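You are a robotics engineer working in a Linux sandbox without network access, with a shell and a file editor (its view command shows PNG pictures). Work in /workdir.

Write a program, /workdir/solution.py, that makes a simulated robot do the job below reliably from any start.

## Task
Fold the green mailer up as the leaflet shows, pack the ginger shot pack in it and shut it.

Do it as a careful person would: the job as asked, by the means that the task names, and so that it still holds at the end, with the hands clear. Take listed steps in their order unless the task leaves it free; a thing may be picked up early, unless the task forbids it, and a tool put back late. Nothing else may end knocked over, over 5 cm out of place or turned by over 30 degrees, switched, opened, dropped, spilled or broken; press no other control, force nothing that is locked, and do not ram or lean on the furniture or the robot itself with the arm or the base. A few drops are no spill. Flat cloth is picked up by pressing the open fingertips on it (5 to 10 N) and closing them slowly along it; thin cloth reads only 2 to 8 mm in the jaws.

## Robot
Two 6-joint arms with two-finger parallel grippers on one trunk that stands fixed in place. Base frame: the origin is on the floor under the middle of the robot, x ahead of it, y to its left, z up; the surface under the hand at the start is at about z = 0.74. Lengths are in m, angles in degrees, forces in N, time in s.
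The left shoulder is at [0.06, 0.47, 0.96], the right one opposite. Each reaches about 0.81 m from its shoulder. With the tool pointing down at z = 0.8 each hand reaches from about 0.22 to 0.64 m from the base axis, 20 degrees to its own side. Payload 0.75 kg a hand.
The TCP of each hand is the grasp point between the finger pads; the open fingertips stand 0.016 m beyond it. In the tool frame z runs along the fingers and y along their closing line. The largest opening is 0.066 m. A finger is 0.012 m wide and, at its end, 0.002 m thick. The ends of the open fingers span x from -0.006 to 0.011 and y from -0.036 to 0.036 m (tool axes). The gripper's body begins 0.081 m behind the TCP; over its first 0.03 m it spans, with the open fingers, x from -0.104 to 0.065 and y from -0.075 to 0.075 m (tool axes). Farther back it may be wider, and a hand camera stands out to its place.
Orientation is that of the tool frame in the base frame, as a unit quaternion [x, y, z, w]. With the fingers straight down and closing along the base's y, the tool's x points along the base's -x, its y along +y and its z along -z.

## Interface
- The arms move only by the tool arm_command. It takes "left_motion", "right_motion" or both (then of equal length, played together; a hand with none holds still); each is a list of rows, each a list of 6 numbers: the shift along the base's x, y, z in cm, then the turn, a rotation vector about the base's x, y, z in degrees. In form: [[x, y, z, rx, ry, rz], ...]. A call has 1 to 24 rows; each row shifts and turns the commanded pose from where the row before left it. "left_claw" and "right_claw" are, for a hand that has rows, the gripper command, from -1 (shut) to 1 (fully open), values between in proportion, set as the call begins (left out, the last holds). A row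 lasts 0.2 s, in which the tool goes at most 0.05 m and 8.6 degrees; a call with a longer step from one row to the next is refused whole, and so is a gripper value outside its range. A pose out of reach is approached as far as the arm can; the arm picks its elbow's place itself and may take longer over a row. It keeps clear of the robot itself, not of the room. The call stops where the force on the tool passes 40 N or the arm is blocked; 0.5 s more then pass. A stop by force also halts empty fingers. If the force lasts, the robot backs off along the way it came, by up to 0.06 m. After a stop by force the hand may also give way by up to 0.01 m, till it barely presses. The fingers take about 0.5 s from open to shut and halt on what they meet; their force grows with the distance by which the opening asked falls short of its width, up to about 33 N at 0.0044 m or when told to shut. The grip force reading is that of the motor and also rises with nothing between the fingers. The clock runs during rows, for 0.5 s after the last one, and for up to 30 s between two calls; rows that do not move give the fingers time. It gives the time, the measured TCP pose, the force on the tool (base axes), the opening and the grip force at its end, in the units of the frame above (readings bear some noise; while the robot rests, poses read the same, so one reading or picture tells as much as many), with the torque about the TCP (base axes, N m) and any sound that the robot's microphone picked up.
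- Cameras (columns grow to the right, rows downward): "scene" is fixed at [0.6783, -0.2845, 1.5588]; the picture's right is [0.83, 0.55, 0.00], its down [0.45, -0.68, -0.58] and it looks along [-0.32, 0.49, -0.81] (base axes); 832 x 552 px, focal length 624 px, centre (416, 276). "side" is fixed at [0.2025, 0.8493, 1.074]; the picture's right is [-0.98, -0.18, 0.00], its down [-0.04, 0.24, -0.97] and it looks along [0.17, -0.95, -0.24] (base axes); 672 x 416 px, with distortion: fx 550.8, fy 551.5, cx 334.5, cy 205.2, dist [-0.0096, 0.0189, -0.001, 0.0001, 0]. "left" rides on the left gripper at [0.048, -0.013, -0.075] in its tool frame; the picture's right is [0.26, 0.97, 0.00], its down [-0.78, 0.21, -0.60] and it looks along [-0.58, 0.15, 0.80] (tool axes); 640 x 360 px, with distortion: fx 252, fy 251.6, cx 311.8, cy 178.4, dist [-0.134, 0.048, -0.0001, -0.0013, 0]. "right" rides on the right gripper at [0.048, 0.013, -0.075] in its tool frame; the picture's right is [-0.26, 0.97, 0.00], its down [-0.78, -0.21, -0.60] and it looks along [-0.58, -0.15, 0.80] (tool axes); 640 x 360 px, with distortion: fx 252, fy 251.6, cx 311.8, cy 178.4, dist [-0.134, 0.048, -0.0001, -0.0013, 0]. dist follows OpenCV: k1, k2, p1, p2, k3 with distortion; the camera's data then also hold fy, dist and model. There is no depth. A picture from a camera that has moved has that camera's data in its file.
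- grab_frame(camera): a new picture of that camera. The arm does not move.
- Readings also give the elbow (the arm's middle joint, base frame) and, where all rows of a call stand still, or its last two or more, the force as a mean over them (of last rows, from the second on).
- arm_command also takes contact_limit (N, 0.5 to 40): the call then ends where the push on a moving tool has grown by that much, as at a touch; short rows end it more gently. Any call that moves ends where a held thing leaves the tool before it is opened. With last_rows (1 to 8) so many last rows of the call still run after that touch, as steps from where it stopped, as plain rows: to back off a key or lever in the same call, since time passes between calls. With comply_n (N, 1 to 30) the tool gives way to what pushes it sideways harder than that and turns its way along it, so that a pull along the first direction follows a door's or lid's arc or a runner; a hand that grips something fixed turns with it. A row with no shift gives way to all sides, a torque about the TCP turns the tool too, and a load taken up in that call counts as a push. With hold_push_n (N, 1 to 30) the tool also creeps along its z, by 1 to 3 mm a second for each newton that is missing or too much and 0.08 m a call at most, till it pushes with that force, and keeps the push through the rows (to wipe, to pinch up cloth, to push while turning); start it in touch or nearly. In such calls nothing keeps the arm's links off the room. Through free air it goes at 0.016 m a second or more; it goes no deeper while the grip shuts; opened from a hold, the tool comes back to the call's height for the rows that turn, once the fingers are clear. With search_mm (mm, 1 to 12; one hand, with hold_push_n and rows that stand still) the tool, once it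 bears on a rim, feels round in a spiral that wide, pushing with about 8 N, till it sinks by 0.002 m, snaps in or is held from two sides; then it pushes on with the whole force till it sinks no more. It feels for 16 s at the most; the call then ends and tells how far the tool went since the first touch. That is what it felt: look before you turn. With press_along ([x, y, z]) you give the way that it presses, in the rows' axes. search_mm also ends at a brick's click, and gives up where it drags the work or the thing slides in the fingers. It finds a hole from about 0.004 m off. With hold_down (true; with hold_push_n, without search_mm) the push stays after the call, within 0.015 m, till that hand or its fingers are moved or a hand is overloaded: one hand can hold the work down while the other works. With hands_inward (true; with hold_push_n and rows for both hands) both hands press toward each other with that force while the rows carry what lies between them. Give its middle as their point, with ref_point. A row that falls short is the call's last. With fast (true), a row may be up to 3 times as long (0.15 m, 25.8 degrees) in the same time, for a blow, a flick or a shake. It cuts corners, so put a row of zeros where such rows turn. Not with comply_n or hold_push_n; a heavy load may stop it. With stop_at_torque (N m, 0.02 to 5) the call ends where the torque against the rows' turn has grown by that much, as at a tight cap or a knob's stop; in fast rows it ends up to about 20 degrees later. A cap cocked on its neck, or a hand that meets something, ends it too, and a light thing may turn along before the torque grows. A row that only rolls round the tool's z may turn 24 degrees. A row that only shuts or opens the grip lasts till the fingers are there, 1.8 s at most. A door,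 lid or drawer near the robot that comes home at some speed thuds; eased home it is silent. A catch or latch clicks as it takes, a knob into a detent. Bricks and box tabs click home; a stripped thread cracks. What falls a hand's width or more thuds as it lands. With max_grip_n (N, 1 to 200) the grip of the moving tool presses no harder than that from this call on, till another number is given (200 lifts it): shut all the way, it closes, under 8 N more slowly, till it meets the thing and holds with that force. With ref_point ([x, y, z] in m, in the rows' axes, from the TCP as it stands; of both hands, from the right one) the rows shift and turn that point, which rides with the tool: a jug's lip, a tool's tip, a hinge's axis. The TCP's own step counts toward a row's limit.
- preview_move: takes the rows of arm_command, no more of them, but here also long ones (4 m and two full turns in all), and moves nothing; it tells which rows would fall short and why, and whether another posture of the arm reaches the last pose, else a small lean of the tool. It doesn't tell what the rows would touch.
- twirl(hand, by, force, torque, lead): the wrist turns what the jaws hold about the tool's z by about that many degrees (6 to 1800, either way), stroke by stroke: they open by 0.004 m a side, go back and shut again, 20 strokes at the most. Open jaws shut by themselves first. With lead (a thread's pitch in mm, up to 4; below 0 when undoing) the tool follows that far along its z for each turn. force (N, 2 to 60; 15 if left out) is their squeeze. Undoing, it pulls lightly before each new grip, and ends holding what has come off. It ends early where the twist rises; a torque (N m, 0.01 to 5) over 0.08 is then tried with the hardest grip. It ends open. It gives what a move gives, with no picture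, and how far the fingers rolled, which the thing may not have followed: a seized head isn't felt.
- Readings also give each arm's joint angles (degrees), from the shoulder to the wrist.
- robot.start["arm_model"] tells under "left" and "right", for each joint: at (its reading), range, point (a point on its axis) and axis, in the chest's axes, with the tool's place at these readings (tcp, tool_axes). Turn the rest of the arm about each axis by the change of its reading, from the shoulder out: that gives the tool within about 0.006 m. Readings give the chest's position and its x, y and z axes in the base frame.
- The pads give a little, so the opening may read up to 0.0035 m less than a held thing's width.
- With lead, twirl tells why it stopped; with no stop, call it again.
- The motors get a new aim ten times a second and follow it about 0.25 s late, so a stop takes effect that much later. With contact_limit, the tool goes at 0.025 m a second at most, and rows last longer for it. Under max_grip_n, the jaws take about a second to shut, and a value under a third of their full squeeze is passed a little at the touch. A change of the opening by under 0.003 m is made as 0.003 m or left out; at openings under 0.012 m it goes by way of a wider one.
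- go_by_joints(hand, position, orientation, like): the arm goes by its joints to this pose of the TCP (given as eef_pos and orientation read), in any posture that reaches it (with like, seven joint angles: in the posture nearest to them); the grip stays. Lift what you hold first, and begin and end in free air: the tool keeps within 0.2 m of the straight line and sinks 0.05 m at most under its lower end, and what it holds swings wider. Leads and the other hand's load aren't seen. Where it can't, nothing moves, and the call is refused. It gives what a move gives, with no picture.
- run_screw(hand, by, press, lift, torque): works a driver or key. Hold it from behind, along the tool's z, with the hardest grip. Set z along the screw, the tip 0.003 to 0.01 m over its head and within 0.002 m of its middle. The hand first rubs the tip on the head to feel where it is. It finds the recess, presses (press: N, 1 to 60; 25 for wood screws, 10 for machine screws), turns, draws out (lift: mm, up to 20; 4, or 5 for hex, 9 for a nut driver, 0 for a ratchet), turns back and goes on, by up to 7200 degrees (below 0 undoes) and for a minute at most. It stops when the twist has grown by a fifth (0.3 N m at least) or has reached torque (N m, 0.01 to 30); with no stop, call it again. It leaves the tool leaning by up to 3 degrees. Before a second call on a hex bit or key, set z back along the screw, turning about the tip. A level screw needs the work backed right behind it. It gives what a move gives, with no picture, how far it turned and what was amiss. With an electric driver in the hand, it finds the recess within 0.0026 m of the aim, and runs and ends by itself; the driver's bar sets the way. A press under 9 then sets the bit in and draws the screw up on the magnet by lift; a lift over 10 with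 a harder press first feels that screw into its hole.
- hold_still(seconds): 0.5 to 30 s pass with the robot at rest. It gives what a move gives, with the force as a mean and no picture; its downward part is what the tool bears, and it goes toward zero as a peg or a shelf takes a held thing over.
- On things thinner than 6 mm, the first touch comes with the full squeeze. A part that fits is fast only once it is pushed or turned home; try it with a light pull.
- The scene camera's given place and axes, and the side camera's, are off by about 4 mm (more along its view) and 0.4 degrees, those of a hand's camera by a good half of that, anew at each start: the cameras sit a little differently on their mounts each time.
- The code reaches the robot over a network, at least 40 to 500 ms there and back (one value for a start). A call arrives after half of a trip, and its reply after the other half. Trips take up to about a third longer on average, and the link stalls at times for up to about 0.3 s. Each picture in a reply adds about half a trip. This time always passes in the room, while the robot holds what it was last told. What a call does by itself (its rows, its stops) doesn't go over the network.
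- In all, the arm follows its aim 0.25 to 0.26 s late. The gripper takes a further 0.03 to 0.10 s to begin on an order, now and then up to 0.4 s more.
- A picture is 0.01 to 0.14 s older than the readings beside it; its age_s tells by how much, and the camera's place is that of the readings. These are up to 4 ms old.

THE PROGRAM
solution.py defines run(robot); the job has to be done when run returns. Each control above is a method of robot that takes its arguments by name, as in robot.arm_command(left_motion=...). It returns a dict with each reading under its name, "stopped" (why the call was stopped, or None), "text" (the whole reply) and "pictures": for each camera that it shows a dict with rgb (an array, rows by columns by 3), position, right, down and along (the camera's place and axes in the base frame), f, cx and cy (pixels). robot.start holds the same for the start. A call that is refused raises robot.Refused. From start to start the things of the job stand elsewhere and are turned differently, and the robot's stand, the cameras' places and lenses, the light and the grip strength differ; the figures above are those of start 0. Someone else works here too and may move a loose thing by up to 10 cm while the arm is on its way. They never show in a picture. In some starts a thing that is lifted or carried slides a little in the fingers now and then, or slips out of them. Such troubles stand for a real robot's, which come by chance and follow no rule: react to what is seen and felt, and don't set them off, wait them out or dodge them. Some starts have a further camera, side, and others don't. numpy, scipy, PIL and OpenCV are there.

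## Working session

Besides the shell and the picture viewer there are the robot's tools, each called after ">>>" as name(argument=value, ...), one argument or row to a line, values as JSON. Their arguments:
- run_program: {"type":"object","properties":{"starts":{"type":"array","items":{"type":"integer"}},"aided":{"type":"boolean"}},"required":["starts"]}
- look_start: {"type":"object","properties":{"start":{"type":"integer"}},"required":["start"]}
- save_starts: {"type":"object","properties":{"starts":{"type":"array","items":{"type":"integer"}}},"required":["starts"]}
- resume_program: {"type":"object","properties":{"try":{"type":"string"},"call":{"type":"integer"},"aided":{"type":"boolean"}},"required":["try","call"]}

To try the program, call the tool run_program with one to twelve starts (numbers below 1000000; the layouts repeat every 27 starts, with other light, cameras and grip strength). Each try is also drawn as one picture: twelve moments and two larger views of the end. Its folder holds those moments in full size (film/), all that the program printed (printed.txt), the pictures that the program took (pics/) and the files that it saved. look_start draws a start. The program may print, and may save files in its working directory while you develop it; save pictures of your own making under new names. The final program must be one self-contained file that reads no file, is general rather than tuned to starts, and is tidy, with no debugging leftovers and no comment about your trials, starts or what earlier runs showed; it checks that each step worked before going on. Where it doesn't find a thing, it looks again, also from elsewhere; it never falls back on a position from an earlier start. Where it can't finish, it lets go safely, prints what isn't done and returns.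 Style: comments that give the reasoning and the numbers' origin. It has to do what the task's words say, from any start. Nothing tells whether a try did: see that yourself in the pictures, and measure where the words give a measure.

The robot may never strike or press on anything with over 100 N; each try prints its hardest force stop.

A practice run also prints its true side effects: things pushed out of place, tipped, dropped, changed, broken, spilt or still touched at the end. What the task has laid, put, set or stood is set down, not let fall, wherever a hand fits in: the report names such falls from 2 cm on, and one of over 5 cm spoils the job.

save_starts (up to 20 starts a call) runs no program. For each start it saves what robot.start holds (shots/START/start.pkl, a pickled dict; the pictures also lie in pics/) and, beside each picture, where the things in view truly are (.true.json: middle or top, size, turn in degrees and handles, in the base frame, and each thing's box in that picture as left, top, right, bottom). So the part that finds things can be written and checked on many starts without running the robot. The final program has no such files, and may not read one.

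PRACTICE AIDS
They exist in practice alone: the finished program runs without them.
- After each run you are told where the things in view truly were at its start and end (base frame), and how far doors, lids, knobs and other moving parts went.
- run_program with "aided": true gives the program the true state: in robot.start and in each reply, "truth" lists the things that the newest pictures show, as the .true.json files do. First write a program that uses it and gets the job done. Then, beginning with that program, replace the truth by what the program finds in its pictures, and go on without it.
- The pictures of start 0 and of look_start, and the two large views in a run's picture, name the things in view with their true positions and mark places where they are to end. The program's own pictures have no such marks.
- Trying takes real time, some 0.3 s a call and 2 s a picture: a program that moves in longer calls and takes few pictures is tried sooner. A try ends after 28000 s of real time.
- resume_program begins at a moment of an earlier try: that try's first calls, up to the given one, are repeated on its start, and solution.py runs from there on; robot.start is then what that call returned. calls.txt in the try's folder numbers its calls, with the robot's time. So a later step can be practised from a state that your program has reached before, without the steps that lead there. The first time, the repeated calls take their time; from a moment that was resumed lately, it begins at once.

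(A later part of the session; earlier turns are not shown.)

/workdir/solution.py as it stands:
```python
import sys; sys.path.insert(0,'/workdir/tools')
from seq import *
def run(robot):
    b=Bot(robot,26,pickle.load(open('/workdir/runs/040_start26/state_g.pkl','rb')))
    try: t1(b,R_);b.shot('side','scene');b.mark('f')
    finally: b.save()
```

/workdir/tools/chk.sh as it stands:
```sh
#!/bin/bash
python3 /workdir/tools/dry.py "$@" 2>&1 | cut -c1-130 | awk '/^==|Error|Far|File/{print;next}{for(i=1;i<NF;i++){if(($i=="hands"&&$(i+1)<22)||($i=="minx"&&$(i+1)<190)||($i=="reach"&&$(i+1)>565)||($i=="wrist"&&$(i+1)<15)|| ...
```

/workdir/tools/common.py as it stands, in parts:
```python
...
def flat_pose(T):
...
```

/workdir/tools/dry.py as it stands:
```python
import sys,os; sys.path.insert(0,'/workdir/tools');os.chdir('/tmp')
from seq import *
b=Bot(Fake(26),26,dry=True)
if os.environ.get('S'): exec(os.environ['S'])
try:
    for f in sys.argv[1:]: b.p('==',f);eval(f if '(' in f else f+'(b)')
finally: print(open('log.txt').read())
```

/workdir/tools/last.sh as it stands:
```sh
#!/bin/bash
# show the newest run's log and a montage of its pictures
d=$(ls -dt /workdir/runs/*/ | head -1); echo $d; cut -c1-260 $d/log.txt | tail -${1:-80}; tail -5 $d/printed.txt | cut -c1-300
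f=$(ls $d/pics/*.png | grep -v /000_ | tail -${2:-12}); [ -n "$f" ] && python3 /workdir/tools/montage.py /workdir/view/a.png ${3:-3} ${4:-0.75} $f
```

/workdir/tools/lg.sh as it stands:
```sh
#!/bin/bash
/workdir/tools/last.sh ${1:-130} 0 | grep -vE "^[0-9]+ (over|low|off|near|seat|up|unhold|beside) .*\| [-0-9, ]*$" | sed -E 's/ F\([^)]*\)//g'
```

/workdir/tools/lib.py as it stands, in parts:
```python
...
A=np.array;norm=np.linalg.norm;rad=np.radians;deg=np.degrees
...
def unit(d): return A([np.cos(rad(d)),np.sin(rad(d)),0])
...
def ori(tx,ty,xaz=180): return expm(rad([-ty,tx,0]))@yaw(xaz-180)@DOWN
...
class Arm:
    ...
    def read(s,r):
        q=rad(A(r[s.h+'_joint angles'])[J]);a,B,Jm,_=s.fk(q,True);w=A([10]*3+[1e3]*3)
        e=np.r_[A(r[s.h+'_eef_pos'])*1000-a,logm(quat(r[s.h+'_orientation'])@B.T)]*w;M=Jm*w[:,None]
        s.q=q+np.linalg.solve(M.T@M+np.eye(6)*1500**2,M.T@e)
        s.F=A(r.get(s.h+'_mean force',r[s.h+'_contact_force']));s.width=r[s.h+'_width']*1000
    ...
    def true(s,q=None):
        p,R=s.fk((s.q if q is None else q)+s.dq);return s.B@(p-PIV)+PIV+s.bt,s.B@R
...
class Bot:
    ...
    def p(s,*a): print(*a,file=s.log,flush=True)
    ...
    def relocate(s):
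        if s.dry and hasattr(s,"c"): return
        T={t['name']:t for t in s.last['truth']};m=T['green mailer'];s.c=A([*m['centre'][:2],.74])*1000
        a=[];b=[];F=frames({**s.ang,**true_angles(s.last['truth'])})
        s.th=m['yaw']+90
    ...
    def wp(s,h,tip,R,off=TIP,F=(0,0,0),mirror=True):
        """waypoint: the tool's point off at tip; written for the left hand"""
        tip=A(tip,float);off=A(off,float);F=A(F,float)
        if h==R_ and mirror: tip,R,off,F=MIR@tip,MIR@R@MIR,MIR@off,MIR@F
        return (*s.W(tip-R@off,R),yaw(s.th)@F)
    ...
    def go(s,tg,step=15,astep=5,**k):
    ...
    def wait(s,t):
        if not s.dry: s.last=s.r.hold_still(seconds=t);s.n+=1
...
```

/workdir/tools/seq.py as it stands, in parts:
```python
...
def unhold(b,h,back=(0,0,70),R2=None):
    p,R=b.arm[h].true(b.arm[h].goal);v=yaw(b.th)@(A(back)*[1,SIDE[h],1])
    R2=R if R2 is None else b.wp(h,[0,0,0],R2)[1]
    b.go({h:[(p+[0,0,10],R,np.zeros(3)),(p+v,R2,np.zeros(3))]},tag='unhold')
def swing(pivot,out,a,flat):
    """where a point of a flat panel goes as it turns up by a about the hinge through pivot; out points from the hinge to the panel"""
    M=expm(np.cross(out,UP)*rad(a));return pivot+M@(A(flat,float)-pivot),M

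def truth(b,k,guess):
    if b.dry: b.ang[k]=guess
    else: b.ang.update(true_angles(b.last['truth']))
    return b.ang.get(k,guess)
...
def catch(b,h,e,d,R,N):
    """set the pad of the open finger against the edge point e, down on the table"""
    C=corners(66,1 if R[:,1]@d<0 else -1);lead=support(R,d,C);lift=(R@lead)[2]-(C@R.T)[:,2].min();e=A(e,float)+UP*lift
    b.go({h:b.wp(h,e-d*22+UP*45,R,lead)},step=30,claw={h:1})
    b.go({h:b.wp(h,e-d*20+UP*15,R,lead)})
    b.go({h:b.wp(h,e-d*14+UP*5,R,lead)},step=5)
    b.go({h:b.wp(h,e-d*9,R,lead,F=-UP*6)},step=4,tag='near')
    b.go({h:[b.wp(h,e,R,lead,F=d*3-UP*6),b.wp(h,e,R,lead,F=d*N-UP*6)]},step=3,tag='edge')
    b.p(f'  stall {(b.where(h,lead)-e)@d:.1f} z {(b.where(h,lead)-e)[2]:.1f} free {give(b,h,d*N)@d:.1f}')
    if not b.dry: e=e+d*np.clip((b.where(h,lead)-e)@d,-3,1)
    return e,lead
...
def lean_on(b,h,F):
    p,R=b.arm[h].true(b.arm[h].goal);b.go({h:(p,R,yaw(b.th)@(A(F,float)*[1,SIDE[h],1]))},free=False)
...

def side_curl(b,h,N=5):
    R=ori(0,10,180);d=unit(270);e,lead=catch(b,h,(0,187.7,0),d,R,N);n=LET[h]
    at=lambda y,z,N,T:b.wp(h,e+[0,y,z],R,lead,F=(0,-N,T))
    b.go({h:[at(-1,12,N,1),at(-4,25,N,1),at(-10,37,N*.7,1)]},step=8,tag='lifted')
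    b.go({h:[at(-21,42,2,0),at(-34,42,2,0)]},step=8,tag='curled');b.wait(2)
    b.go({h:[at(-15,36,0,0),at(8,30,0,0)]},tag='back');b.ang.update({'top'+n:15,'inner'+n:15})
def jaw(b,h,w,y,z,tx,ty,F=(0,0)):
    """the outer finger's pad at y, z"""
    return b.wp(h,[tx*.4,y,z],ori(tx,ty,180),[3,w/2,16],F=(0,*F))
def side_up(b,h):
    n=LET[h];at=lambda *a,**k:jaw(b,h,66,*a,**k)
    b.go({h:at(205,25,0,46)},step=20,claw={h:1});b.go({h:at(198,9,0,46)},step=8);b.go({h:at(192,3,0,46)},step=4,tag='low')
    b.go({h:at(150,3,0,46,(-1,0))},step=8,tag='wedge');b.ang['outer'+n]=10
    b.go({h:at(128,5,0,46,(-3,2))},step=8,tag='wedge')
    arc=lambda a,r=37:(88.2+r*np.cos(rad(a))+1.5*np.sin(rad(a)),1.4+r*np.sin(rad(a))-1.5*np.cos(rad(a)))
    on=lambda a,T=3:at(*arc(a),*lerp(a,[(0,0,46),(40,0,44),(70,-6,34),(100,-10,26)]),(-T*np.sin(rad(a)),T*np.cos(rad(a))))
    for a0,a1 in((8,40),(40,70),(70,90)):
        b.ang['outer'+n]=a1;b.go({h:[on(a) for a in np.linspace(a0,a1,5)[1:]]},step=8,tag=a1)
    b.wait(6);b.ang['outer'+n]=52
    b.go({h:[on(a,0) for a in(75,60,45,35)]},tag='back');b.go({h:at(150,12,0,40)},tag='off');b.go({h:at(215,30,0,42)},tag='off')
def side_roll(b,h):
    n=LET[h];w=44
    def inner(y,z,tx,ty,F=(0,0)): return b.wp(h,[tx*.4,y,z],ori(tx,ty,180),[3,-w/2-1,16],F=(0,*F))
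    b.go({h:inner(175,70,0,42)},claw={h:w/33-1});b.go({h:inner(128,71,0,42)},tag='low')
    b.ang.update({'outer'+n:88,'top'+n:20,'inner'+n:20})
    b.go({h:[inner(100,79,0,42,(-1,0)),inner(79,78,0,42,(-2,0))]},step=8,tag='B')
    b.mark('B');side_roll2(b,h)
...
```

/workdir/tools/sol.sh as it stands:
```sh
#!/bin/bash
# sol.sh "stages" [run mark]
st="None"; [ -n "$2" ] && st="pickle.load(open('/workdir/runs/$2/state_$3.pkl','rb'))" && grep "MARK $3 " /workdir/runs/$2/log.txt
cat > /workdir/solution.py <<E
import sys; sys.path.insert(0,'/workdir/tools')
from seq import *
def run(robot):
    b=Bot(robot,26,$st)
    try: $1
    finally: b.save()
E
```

```bash
cd /workdir; python3 - <<'E'
s=open('tools/seq.py').read()
a=s.index("def side_roll(");s=s[:a]
s+='''def heard(b): return '' if b.dry else str(b.last.get('heard',''))
def side_roll(b,h):
    n=LET[h];w=44
    def inner(y,z,tx,ty,F=(0,0)): return b.wp(h,[tx*.4,y,z],ori(tx,ty,180),[3,-w/2-1,16],F=(0,*F))
    b.go({h:inner(175,70,0,42)},claw={h:w/33-1});b.go({h:inner(128,71,0,42)},tag='low')
    b.ang.update({'outer'+n:88,'top'+n:20,'inner'+n:20})
    b.go({h:[inner(100,79,0,42,(-1,0)),inner(79,78,0,42,(-2,0))]},step=8,tag='B')
    b.ang.update({'top'+n:40,'inner'+n:40})
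    b.go({h:[inner(68,71,-3,42,(-2,-1)),inner(60,57,-5,41,(-1,-2))]},step=6,tag='C')
    for w,ty,z,tx,g in((44,28,24,-10,100),(44,14,20,-15,120),(36,6,14,-19,140),(27,2,11,-20,155),(19,0,11,-20,165)):
        b.ang.update({'top'+n:g/2,'inner'+n:g/2});b.go({h:jaw(b,h,w,91,z,tx,ty,(-1,-2*(g<150)))},astep=6,claw={h:w/33-1},tag=w,still=2)
    b.ang.update({'top'+n:85,'inner'+n:95})
    b.go({h:jaw(b,h,9,90,13,-20,0)},claw={h:-1},tag='G',still=4,free=False);k=heard(b).count('click')
    for z,N,F in((13,4,0),(6,4,3),(6,7,5),(14,3,0),(6,5,5)):
        if k>=2: break
        b.go({h:jaw(b,h,9,90,z,-20,0,(0,-F))},claw={h:-1},tag=f'z{z} n{N}',still=3,free=False,max_grip_n=N,step=2);k+=heard(b).count('click')
    b.go({h:jaw(b,h,30,100,14,-20,0)},claw={h:30/33-1},tag='open',still=3,step=30,max_grip_n=200);b.go({h:jaw(b,h,30,100,75,-25,10)},tag='up')
def pinch_front(b,h,Y=42,R=ori(0,18,270),force=15):
    at=lambda z,X=-52.5,F=0:b.wp(h,[X,Y,z],R,F=(0,0,-F))
    b.go({h:at(80,-58)},step=30,claw={h:.2},tag='over');b.go({h:at(16,-56)},tag='low');b.go({h:at(16)},claw={h:-1},tag='pinch',free=False,still=3);b.go({h:at(16,F=force)},tag='down');b.relocate();b.ang['front']=90
def unpinch(b,h,back=(-15,30,75)):
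    lean_on(b,h,(0,0,0));p,R=b.arm[h].true(b.arm[h].goal);b.go({h:(p,R,np.zeros(3))},claw={h:.2},still=3);unhold(b,h,back)
def square_back(b,h):
    R=ori(8,35,180);at=lambda X,z=105:b.wp(h,[X,100,z],R)
    b.go({h:[b.wp(h,[20,190,110],R),b.wp(h,[95,150,110],R),at(95)]},step=25,claw={h:-1},tag='behind');b.go({h:at(52)},step=8,tag='pushed');b.go({h:[at(85),b.wp(h,[85,170,105],R)]},tag='off');b.ang['back']=85
def side(b,h): side_curl(b,h);side_up(b,h);side_roll(b,h)
'''
s=s.replace("b.go({h:at(150,12,0,40)},tag='off');b.go({h:at(215,30,0,42)},tag='off')","b.go({h:at(150,10,0,30)},tag='off');b.go({h:at(215,25,0,36)},tag='off')")
open('tools/seq.py','w').write(s)
E
Q="pinch_front(b,L);square_back(b,R_);side(b,R_);b.mark('e');unpinch(b,L);b.go({R_:b.wp(R_,[-58,60,90],ori(0,18,270)),L:b.wp(L,[-20,170,90],ori(0,10,180))},step=25);pinch_front(b,R_);side(b,L);unpinch(b,R_);b.mark('f')"
IFS=';' read -ra AR <<< "$Q"; S="$(cat /tmp/S)" tools/chk.sh "${AR[@]}"; tools/sol.sh "$Q;b.shot('side','scene')" 033_start26 dR
python3 - <<'E'
import sys;sys.path.insert(0,'/workdir/tools')
from common import *
for s in range(27):
    T=truth(s);p=T['ginger shot pack'];c,th=flat_pose(T)
    print(s,[round(v*1000) for v in p['centre'][:2]],p['yaw'],[round(v*1000) for v in p['size']] if s<2 else '','box',(c*1000).round().astype(int),round(np.degrees(th)),'d',round(np.hypot(p['centre'][0]-.06,p['centre'][1]+.47)*1000),'az',round(np.degrees(np.arctan2(p['centre'][1]+.47,p['centre'][0]-.06))))
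E
```

```text
== pinch_front(b,L)
== square_back(b,R_)
== side(b,R_)
44 r 3 table 71 hands 27 reach 464 wrist 24 minx 323 l:front* 1 r:tuck 3 -1 30 53
36 r 2 table 66 hands 19 reach 474 wrist 33 minx 311 l:front* 1 r:tuck 2 -17 36 68
27 r 1 table 63 hands 17 reach 480 wrist 40 minx 309 l:front* 1 r:tuck 2 -21 40 71
19 r 1 table 63 hands 18 reach 483 wrist 42 minx 310 l:front* 1 r:outerR* 1 -21 42 72
G r 1 table 65 hands 21 reach 480 wrist 42 minx 310 l:front* 1 r:topR* 0 -22 42 71
z13 n4 r 1 table 65 hands 21 reach 480 wrist 42 minx 310 l:front* 1 r:topR* 0 -22 42 71
z6 n4 r 4 table 58 hands 21 reach 480 wrist 41 minx 310 l:front* 1 r:fearR* 0 -22 41 72
z14 n3 r 5 table 60 hands 21 reach 480 wrist 42 minx 310 l:front* 1 r:topR* 1 -21 42 71
z6 n5 r 4 table 58 hands 21 reach 480 wrist 41 minx 310 l:front* 1 r:fearR* 0 -22 41 72
open r 2 table 62 hands 21 reach 480 wrist 42 minx 310 l:front* 1 r:tuck 2 -21 42 71
up r 5 table 77 hands 24 reach 472 wrist 32 minx 315 l:front* 1 r:tuck 7 -23 32 74
== b.mark('e')
== unpinch(b,L)
== b.go({R_:b.wp(R_,[-58,60,90],ori(0,18,270)),L:b.wp(L,[-20,170,90],ori(0,10,180))},step=25)
== pinch_front(b,R_)
== side(b,L)
44 l 3 table 71 hands 27 reach 452 wrist 25 minx 321 l:tuck 3 r:front* 1 -9 31 55
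36 l 2 table 66 hands 19 reach 462 wrist 33 minx 309 l:tuck 2 r:front* 1 -25 37 70
27 l 1 table 63 hands 17 reach 468 wrist 41 minx 307 l:tuck 2 r:front* 1 -29 41 73
19 l 1 table 63 hands 18 reach 471 wrist 43 minx 307 l:outerL* 1 r:front* 1 -29 43 74
G l 1 table 65 hands 21 reach 468 wrist 43 minx 307 l:topL* 0 r:front* 1 -29 43 73
z13 n4 l 1 table 65 hands 21 reach 468 wrist 43 minx 307 l:topL* 0 r:front* 1 -29 43 73
z6 n4 l 4 table 58 hands 21 reach 468 wrist 42 minx 307 l:tuck 1 r:front* 1 -30 42 74
z6 n7 l 1 table 58 hands 22 reach 468 wrist 42 minx 307 l:tuck 1 r:front* 1 -30 42 74
z14 n3 l 5 table 60 hands 21 reach 468 wrist 42 minx 307 l:topL* 1 r:front* 1 -29 43 73
z6 n5 l 4 table 58 hands 21 reach 468 wrist 42 minx 307 l:tuck 1 r:front* 1 -30 42 74
open l 2 table 62 hands 21 reach 468 wrist 43 minx 307 l:tuck 2 r:front* 1 -29 43 73
up l 5 table 77 hands 24 reach 460 wrist 33 minx 312 l:tuck 7 r:front* 1 -32 33 76
== unpinch(b,R_)
== b.mark('f')
MARK dR call 146
0 [393, -127] 5.0 [125, 54, 36] box [283  94] 20 d 478 az 46
1 [465, -211] 86.0 [125, 54, 36] box [311  12] 9 d 481 az 33
2 [368, -99] -158.0  box [340 206] 21 d 482 az 50
3 [495, -179] -51.0  box [289 -12] 11 d 523 az 34
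4 [568, -273] 27.0  box [274 -63] -4 d 545 az 21
5 [603, -212] -118.0  box [391 -25] 1 d 601 az 25
6 [421, -131] -167.0  box [333  93] -21 d 495 az 43
7 [409, -276] 163.0  box [268  12] -37 d 399 az 29
8 [394, -210] 71.0  box [281  52] -10 d 423 az 38
9 [448, -110] -9.0  box [314 214] 6 d 529 az 43
10 [427, -116] 15.0  box [326 103] 22 d 510 az 44
11 [661, -173] 0.0  box [383 127] 23 d 670 az 26
12 [340, -195] 172.0  box [324 113] 27 d 392 az 44
13 [548, -167] -60.0  box [339  64] -12 d 574 az 32
14 [639, -229] -149.0  box [332 -45] 7 d 627 az 23
15 [480, -217] 104.0  box [388  69] -28 d 490 az 31
16 [538, -243] -98.0  box [362 -28] -6 d 529 az 25
17 [436, -109] 72.0  box [297  70] 1 d 521 az 44
18 [485, -238] 65.0  box [302   5] 18 d 484 az 29
19 [509, -64] 122.0  box [396 204] 15 d 605 az 42
20 [449, -194] 91.0  box [356  56] 22 d 477 az 35
21 [481, -165] 65.0  box [325  56] 30 d 520 az 36
22 [391, -134] -171.0  box [400 157] 27 d 472 az 45
23 [486, -222] -104.0  box [337  75] -8 d 493 az 30
24 [508, -115] 46.0  box [367 115] 16 d 572 az 38
25 [513, -18] 21.0  box [284 126] 10 d 640 az 45
26 [537, -212] 97.0  box [358  54] -3 d 542 az 28
```

```bash
cd /workdir; python3 - <<'E'
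s=open('tools/seq.py').read()
s=s.replace("((44,28,24,-10,100),(44,14,20,-15,120),(36,6,14,-19,140),(27,2,11,-20,155),(19,0,11,-20,165))","((44,28,24,-12,100),(44,12,20,-20,120),(36,5,14,-23,140),(27,2,11,-24,155),(19,0,11,-24,165))").replace(",-20,0)",",-24,0)").replace(",-20,0,(0,-F))",",-24,0,(0,-F))").replace("75,-25,10)","75,-28,5)").replace("def pinch_front(b,h,Y=42,R=ori(0,18,270)","def pinch_front(b,h,Y=44,R=ori(0,20,270)")
open('tools/seq.py','w').write(s)
E
```

```text
(no output)
```

>>> resume_program(
  try="033_start26",
  call=146,
  aided=true,
)

```text
start 26: the program ran to its end; ended at 591 s after 96 calls; force stops 0; side effects: none; picture: runs/042_start26/film.png
truly, at the start (base frame, m): green mailer middle [0.358, 0.054, 0.741], turned -93.0 degrees; ginger shot pack middle [0.537, -0.212, 0.758], turned 97.0 degrees; green mailer inside top [0.362, 0.054, 0.743], turned -93.0 degrees; kale wad middle [0.481, -0.35, 0.764], turned -85.0 degrees; pineapple cube middle [0.41, -0.375, 0.764], turned -111.0 degrees; green mailer right inner wall middle [0.35, -0.112, 0.741], turned to 0.0 degrees (shut 90.0, open 0.0); green mailer right wall top middle [0.351, -0.085, 0.741], turned to 0.0 degrees (shut 90.0, open 0.0); kale wad middle [0.477, -0.407, 0.764], turned -98.0 degrees; pineapple cube middle [0.405, -0.435, 0.764], turned -97.0 degrees; green mailer right back ear middle [0.428, -0.057, 0.741], turned to 0.0 degrees (shut 90.0, open 0.0); green mailer right outer wall middle [0.353, -0.058, 0.741], turned to 0.0 degrees (shut 90.0, open 0.0); green mailer front wall middle [0.282, 0.058, 0.741], turned to 0.0 degrees (shut 90.0, open 0.0); small chopping board middle [0.445, -0.435, 0.746], turned -90.0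 degrees; green mailer left front ear middle [0.288, 0.165, 0.741], turned to -0.0 degrees (shut 90.0, open 0.0); green mailer right lid wing middle [0.506, -0.047, 0.741], turned to 0.0 degrees (shut 90.0, open 0.0); green mailer right front ear middle [0.278, -0.05, 0.741], turned to -0.0 degrees (shut 90.0, open 0.0)
truly, at the end (base frame, m): green mailer middle [0.415, 0.013, 0.741], turned -90.0 degrees; ginger shot pack middle [0.537, -0.212, 0.758], turned 97.0 degrees; green mailer inside top [0.419, 0.013, 0.743], turned -90.0 degrees; green mailer left wall top middle [0.415, 0.099, 0.79], turned to 75.0 degrees (shut 90.0, open 0.0); green mailer left inner wall middle [0.415, 0.095, 0.768], turned to 103.9 degrees (shut 90.0, open 0.0); green mailer left front ear middle [0.385, 0.099, 0.764], turned to 89.5 degrees (shut 90.0, open 0.0); green mailer left outer wall middle [0.415, 0.102, 0.766], turned to 89.6 degrees (shut 90.0, open 0.0); green mailer left lid wing middle [0.476, 0.107, 0.841], turned to 1.3 degrees (shut 90.0, open 0.0); green mailer right front ear middle [0.385, -0.073, 0.764], turned to 84.9 degrees (shut 90.0, open 0.0); green mailer front wall middle [0.362, 0.014, 0.765], turned to 89.2 degrees (shut 90.0, open 0.0); green mailer lid middle [0.476, 0.013, 0.84], turned to 0.7 degrees (shut 90.0, open 0.0); green mailer right outer wall middle [0.415, -0.099, 0.742], turned to 0.9 degrees (shut 90.0, open 0.0); green mailer right back ear middle [0.447, -0.073, 0.766], turned to 85.5 degrees (shut 90.0, open 0.0); green mailer right lid wing middle [0.475, -0.081, 0.841], turned to 1.4 degrees (shut 90.0, open 0.0); green mailer back wall middle [0.47, 0.013, 0.766], turned to 84.8 degrees (shut 90.0, open 0.0); green mailer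 right wall top middle [0.415, -0.126, 0.742], turned to -1.2 degrees (shut 90.0, open 0.0)
truly, parts that move: green mailer right inner wall turns from 90 (shut) to 0 (open) degrees: 0 at the start, -0.1 to 75.5 on the way, 36.4 at the end; green mailer right wall top turns from 90 (shut) to 0 (open) degrees: 0 at the start, -1.8 to 10.1 on the way, -1.2 at the end; green mailer right back ear turns from 90 (shut) to 0 (open) degrees: 0 at the start, 0 to 85.7 on the way, 85.5 at the end; green mailer right outer wall turns from 90 (shut) to 0 (open) degrees: 0 at the start, 0 to 12.9 on the way, 0.9 at the end; green mailer front wall turns from 90 (shut) to 0 (open) degrees: 0 at the start, 0 to 92.6 on the way, 89.2 at the end; green mailer left front ear turns from 90 (shut) to 0 (open) degrees: -0 at the start, -0 to 90 on the way, 89.5 at the end; green mailer right lid wing turns from 90 (shut) to 0 (open) degrees: 0 at the start, 0 to 1.4 on the way, 1.4 at the end; green mailer right front ear turns from 90 (shut) to 0 (open) degrees: -0 at the start, -0 to 88.3 on the way, 84.9 at the end
```

```bash
cd /workdir; tools/lg.sh 130; python3 tools/crop.py - 1.3 2 side scene
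```

```text
/workdir/runs/042_start26/
147 over l(-58,44,80) e(0.2,-0.3,0.3) | -1,1,2 0 0 front=74 bearL=87 fearL=84 bearR=86 fearR=88
148 low l(-56,45,15) e(-0.3,1.1,-0.9) | -1,1,2 0 0 back=79
149 pinch l(-53,44,16) e(-0.8,-0.1,-0.5) | 0,1,2 0 0 front=90
150 down l(-53,44,15) e(-0.5,-0.0,-0.9) | 0,1,2 -1 0 
151 behind r(97,101,104) e(2.0,0.9,-1.0) | 0,0,1 0 0 
152 pushed r(53,99,108) e(1.2,-0.8,2.6) | 0,0,2 0 0 back=93
153 off r(83,170,103) e(-2.1,-0.1,-1.7) | 0,0,2 0 0 back=85
158 edge r(-1,161,8) e(-0.5,5.7,1.4) | 0,0,2 0 0 
  stall -5.8 z 1.8 free 6.3
159 lifted r(-1,148,46) e(-0.8,0.1,2.5) | 1,1,1 1 0 outerR=13 topR=10 innerR=9
160 curled r(-2,122,48) e(-2.2,-1.7,0.1) | 1,1,2 1 0 outerR=0 topR=-0 innerR=-0
162 back r(-1,166,36) e(-0.9,0.0,0.2) | 1,1,2 1 0 
166 wedge r(23,153,27) e(23.2,25.7,-0.1) | 7,14,2 5 0 front=92
167 wedge r(38,147,27) e(37.9,41.5,-2.0) | 11,19,2 8 0 
168 40 r(10,86,74) e(9.5,-7.7,26.7) | 5,11,2 4 0 back=83 innerR=76
169 70 r(-5,70,58) e(-1.1,-4.7,3.8) | 3,9,2 2 0 innerR=49
170 90 r(-6,57,55) e(-1.7,-4.1,1.2) | 3,9,2 2 0 
172 back r(0,95,45) e(0.2,-0.4,0.4) | 3,8,2 2 0 
173 off r(1,119,28) e(0.6,-2.8,1.7) | 3,8,2 2 0 innerR=27
174 off r(-2,189,44) e(-1.9,0.8,-0.8) | 2,7,2 2 0 innerR=36
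177 B r(-2,93,64) e(-1.6,-2.7,1.8) | 2,7,2 2 0 
178 C r(-2,76,43) e(-0.5,-1.5,0.6) | 2,7,2 2 0 
179 44 r(-8,72,34) e(-1.9,0.2,-0.8) | 2,7,2 2 0 
180 44 r(-9,72,24) e(-0.0,2.8,-0.6) | 2,7,2 2 0 
181 36 r(-9,74,16) e(0.4,1.4,0.0) | 2,7,2 2 0 
182 27 r(-8,78,13) e(1.2,0.1,1.4) | 2,7,2 2 0 
183 19 r(-9,82,13) e(0.7,0.3,2.3) | 2,7,2 2 0 
184 G r(-12,83,14) e(-2.3,-2.3,0.8) | 0,4,2 1 0 
185 z13 n4 r(-11,84,14) e(-1.8,-1.8,1.0) | 0,4,2 1 0 
186 z6 n4 r(-10,83,11) e(0.1,-2.4,5.4) | 0,5,1 2 0 
187 z6 n7 r(-9,84,11) e(0.1,-1.8,5.2) | 0,5,2 2 0 fearR=86
188 z14 n3 r(-10,87,12) e(-0.7,1.8,-1.7) | 0,4,2 2 0 fearR=82
189 z6 n5 r(-9,85,8) e(0.6,-0.2,2.2) | 0,4,1 2 0 fearR=85
190 open r(-8,89,15) e(1.6,4.0,1.0) | 0,4,2 2 0 
MARK e call 191
194 unhold l(-69,71,91) e(-1.2,-1.4,0.4) | 2,2,1 1 0 front=81
198 pinch r(-50,43,16) e(2.4,-1.0,0.5) | 3,3,3 0 1 front=89 back=81
199 down r(-51,44,15) e(1.6,-0.2,-1.3) | 2,2,2 1 0 
204 edge l(-0,156,6) e(-0.3,1.2,-0.4) | -1,0,2 0 0 
  stall -1.3 z -0.2 free 6.3
205 lifted l(2,145,47) e(2.4,-1.8,3.6) | -0,-1,1 -1 0 outerL=13 topL=13 innerL=12
206 curled l(1,121,50) e(1.5,-1.2,2.3) | 1,-2,1 -1 0 outerL=6 topL=51 innerL=14
208 back l(0,164,37) e(0.5,-0.4,0.9) | 1,-2,1 -1 0 outerL=0 topL=25 innerL=2
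212 wedge l(-0,127,27) e(-0.3,-0.0,0.1) | 1,-2,1 -1 0 
213 wedge l(-0,105,29) e(-0.1,0.1,0.1) | 1,-2,2 -2 0 outerL=13
214 40 l(0,93,49) e(0.1,-0.9,1.6) | 1,-3,1 -2 0 outerL=41
215 70 l(-2,74,56) e(1.2,-1.1,2.0) | 1,-3,2 -2 0 fearL=88 outerL=69
216 90 l(-3,59,57) e(1.4,-2.1,2.4) | 1,-3,2 -2 0 bearL=90 fearL=90 outerL=90
218 back l(-0,95,45) e(-0.2,-0.8,0.7) | 1,-3,1 -2 0 bearL=87 fearL=86 outerL=51
220 off l(0,187,45) e(0.4,-1.7,1.1) | 1,-3,1 -2 0 fearL=84 outerL=30 topL=19 innerL=-0
222 low l(-1,147,55) e(-1.2,1.6,-1.0) | 1,-3,1 -2 0 fearL=86 outerL=50 topL=22
223 B l(-1,94,63) e(-1.2,-2.4,-0.0) | 1,-3,1 -2 0 bearL=89 fearL=89 outerL=86 topL=29 innerL=3
224 C l(-1,75,45) e(0.4,-2.2,3.3) | 1,-3,1 -2 0 outerL=90 topL=64 innerL=12
225 44 l(-3,71,38) e(3.0,-0.4,4.1) | 1,-3,1 -2 0 topL=76 innerL=24
226 44 l(-9,66,26) e(-0.3,-3.0,2.0) | 1,-3,1 -2 0 back=83 topL=88 innerL=35
227 36 l(-9,70,18) e(1.0,-2.8,2.8) | 2,-4,1 -2 0 topL=92 innerL=50
228 27 l(-9,73,15) e(0.6,-4.7,3.7) | 2,-4,1 -2 0 topL=94 innerL=60
229 19 l(-9,76,15) e(0.2,-5.7,3.9) | 2,-4,1 -2 0 back=85 outerL=89 innerL=68
230 G l(-10,82,16) e(-0.0,-3.4,2.9) | 2,-4,2 -2 0 topL=70 innerL=110
231 z13 n4 l(-10,82,16) e(-0.3,-3.3,2.9) | 2,-4,2 -2 0 
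232 z6 n4 l(-9,82,16) e(0.2,-3.4,10.0) | 2,-4,1 -2 0 
233 z6 n7 l(-9,82,16) e(0.4,-3.6,9.9) | 2,-4,1 -2 0 
234 z14 n3 l(-12,83,16) e(-2.0,-2.4,1.7) | 1,-3,2 -1 0 topL=73 innerL=107
235 z6 n5 l(-11,83,16) e(-1.1,-2.5,9.8) | 1,-3,1 -1 0 
236 open l(-10,85,13) e(-0.7,0.4,-0.9) | 1,-3,1 -1 0 innerL=104
240 unhold r(-71,75,90) e(-0.9,-0.3,-0.8) | 2,-1,1 -1 0 topL=75
MARK f call 240
['291_side.png', '292_scene.png']
```

View /workdir/view/a.png

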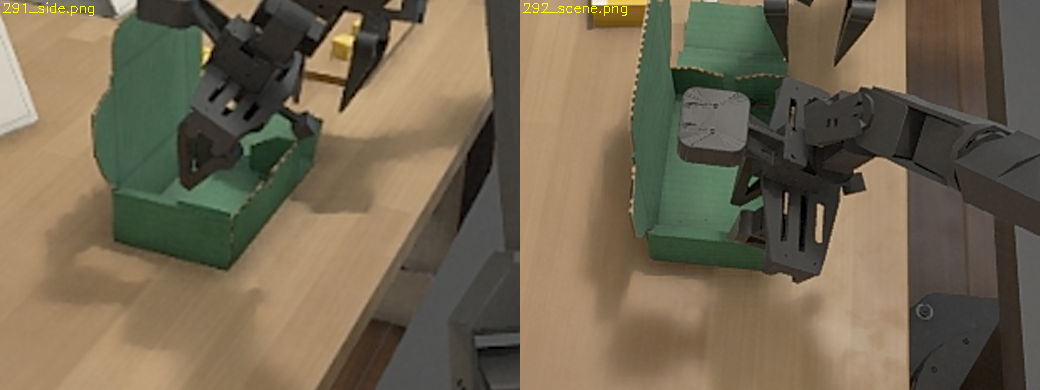

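```bash
cd /workdir; python3 - <<'E'
s=open('tools/seq.py').read()
s=s.replace("b.go({h:[b.wp(h,e,R,lead,F=d*3-UP*6),b.wp(h,e,R,lead,F=d*N-UP*6)]},step=3,tag='edge')","b.go({h:[b.wp(h,e,R,lead,F=d*3-UP*6),b.wp(h,e,R,lead,F=d*max(N,10)-UP*5)]},step=3,tag='edge')")
a=s.index("def side_curl(");c=s.index("def side_up(")
s=s[:a]+'''def side_curl(b,h,N=6):
    R=ori(0,10,180);d=unit(270);e,lead=catch(b,h,(-6,187.7,0),d,R,N);n=LET[h]
    def at(a,N,T=1.5,gap=0):
        p,M=swing(A([0,138,1.4]),-d,a,e-d*gap);return b.wp(h,p,R,lead,F=M@(d*N+UP*T))
    b.go({h:[at(0,N+2,-2),at(8,N+1,1)]+[at(a,N) for a in(20,32,44)]+[at(56,4),at(68,2)]},step=8,tag='curled');b.wait(2)
    b.go({h:[at(50,0,0,2),at(25,0,0,12)]},tag='back');b.ang.update({'top'+n:15,'inner'+n:15})
def jaw(b,h,w,y,z,tx,ty,F=(0,0),xaz=180):
    """the outer finger's pad at y, z"""
    return b.wp(h,[0,y,z],ori(tx,ty,xaz),[3,w/2 if xaz else -w/2,16],F=(0,*F))
'''+s[c:]
s=s.replace("b.go({h:[on(a,0) for a in(75,60,45,35)]},tag='back');b.go({h:at(150,10,0,30)},tag='off');b.go({h:at(215,25,0,36)},tag='off')","b.go({h:[on(a,0) for a in(75,60,45)]},tag='back');b.go({h:[at(137,35,0,44),at(158,62,0,44),at(215,75,0,40)]},tag='off')")
a=s.index("def side_roll(");c=s.index("def pinch_front(")
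s=s[:a]+'''def side_roll(b,h):
    n=LET[h];w=50;at=lambda w,y,z,ty,F=(0,0):jaw(b,h,w,y,z,-9,ty,F,0)
    def inner(y,z,F=(0,0),xaz=0): return b.wp(h,[0,y,z],ori(-9,27,xaz),[3,w/2+1,16],F=(0,*F))
    b.go({h:[inner(215,95,xaz=90),inner(190,60)]},step=30,astep=8,claw={h:w/33-1});b.go({h:[inner(165,50),inner(128,68)]},tag='low')
    b.ang.update({'outer'+n:88,'top'+n:20,'inner'+n:20})
    b.go({h:[inner(100,79,(-1,0)),inner(79,78,(-2,0))]},step=8,tag='B')
    b.ang.update({'top'+n:40,'inner'+n:40})
    b.go({h:[inner(68,71,(-2,-1)),inner(59,57,(-1,-2))]},step=6,tag='C')
    for w,y,ty,z,g in((44,94,25,28,100),(44,92,12,21,120),(36,92,5,14,140),(27,92,2,11,155),(19,91,0,11,165)):
        b.ang.update({'top'+n:g/2,'inner'+n:g/2});b.go({h:at(w,y,z,ty,(-1,-2*(g<150)))},astep=6,claw={h:w/33-1},tag=w,still=2)
    b.ang.update({'top'+n:85,'inner'+n:95})
    b.go({h:at(9,89.5,13,0)},claw={h:-1},tag='G',still=4,free=False);k=heard(b).count('click')
    for z,N,F in((13,4,0),(6,4,3),(6,7,5),(14,3,0),(6,5,5)):
        if k>=2: break
        b.go({h:at(9,89.5,z,0,(0,-F))},claw={h:-1},tag=f'z{z} n{N}',still=3,free=False,max_grip_n=N,step=2);k+=heard(b).count('click')
    b.go({h:at(30,100,14,0)},claw={h:30/33-1},tag='open',still=3,step=30,max_grip_n=200);b.go({h:at(30,100,75,5)},tag='up')
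'''+s[c:]
open('tools/seq.py','w').write(s)
E
Q="pinch_front(b,L);square_back(b,R_);side(b,R_);b.mark('e');unpinch(b,L);b.go({R_:[b.wp(R_,[-30,150,110],ori(-5,10,120)),b.wp(R_,[-58,60,90],ori(0,18,270))],L:[b.wp(L,[-40,130,100],ori(0,15,230)),b.wp(L,[-20,170,90],ori(0,10,180))]},step=25,astep=8);pinch_front(b,R_);side(b,L);unpinch(b,R_);b.mark('f')"
IFS=';' read -ra AR <<< "$Q"; S="$(cat /tmp/S)" tools/chk.sh "${AR[@]}"; tools/sol.sh "$Q;b.shot('side','scene')" 033_start26 dR
```

```text
== pinch_front(b,L)
== square_back(b,R_)
== side(b,R_)
  File "/workdir/tools/dry.py", line 6, in <module>
  File "<string>", line 1, in <module>
  File "/workdir/tools/seq.py", line 179, in side
  File "/workdir/tools/seq.py", line 158, in side_roll
  File "/workdir/tools/lib.py", line 116, in go
    if (q<a.lim[:,0]+.04).any() or (q>a.lim[:,1]-.04).any() or norm(a.true(q)[0]-p)>1: raise Far(f'{h} {i} {deg(q)} {p}')
lib.Far: right 1 [  27.3   22.4  117.9   50.5   27.  -178.2] [ 405.4 -208.1  809.3]
MARK dR call 146
```

```bash
cd /workdir; ls; ls tools; wc -l tools/*.py; cat tools/sol.sh tools/chk.sh tools/lg.sh; cat /tmp/S; cat solution.py
```

```text
calib.pkl
pics
runs
shots
solution.py
start0
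tools
view
__pycache__
cal_an.py
cal_an2.py
chk.sh
common.py
crop.py
dev.py
drive.py
dry.py
flatfit.py
fr_an.py
j_an.py
k_an.py
kin.py
last.sh
layouts.py
lg.sh
lib.py
model.py
montage.py
search.py
seq.py
shape.py
sol.sh
   29 tools/cal_an.py
   28 tools/cal_an2.py
   26 tools/common.py
   18 tools/crop.py
   54 tools/dev.py
  125 tools/drive.py
    7 tools/dry.py
   47 tools/flatfit.py
   30 tools/fr_an.py
   25 tools/j_an.py
   14 tools/k_an.py
   29 tools/kin.py
   18 tools/layouts.py
  186 tools/lib.py
   41 tools/model.py
   16 tools/montage.py
   65 tools/search.py
  179 tools/seq.py
   29 tools/shape.py
  966 total
#!/bin/bash
# sol.sh "stages" [run mark]
st="None"; [ -n "$2" ] && st="pickle.load(open('/workdir/runs/$2/state_$3.pkl','rb'))" && grep "MARK $3 " /workdir/runs/$2/log.txt
cat > /workdir/solution.py <<E
import sys; sys.path.insert(0,'/workdir/tools')
from seq import *
def run(robot):
    b=Bot(robot,26,$st)
    try: $1
    finally: b.save()
E
#!/bin/bash
python3 /workdir/tools/dry.py "$@" 2>&1 | cut -c1-130 | awk '/^==|Error|Far|File/{print;next}{for(i=1;i<NF;i++){if(($i=="hands"&&$(i+1)<22)||($i=="minx"&&$(i+1)<190)||($i=="reach"&&$(i+1)>565)||($i=="wrist"&&$(i+1)<15)||($i=="table"&&$(i+1)<15)||($i~/^[lr]:[a-zA-Z]*$/&&$(i+1)<8)){print;break}}}'
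#!/bin/bash
/workdir/tools/last.sh ${1:-130} 0 | grep -vE "^[0-9]+ (over|low|off|near|seat|up|unhold|beside) .*\| [-0-9, ]*$" | sed -E 's/ F\([^)]*\)//g'
b.c=A([410,12,740.]);b.th=1;b.ang={'front':74,'back':80,'fearL':84,'fearR':88,'bearL':86,'bearR':86};b.goq({L:b.wp(L,[-8,140,70],ori(-8,26,170)),R_:b.wp(R_,[-20,170,80],ori(0,10,120))})
import sys; sys.path.insert(0,'/workdir/tools')
from seq import *
def run(robot):
    b=Bot(robot,26,pickle.load(open('/workdir/runs/033_start26/state_dR.pkl','rb')))
    try: pinch_front(b,L);square_back(b,R_);side(b,R_);b.mark('e');unpinch(b,L);b.go({R_:[b.wp(R_,[-30,150,110],ori(-5,10,120)),b.wp(R_,[-58,60,90],ori(0,18,270))],L:[b.wp(L,[-40,130,100],ori(0,15,230)),b.wp(L,[-20,170,90],ori(0,10,180))]},step=25,astep=8);pinch_front(b,R_);side(b,L);unpinch(b,R_);b.mark('f');b.shot('side','scene')
    finally: b.save()
```

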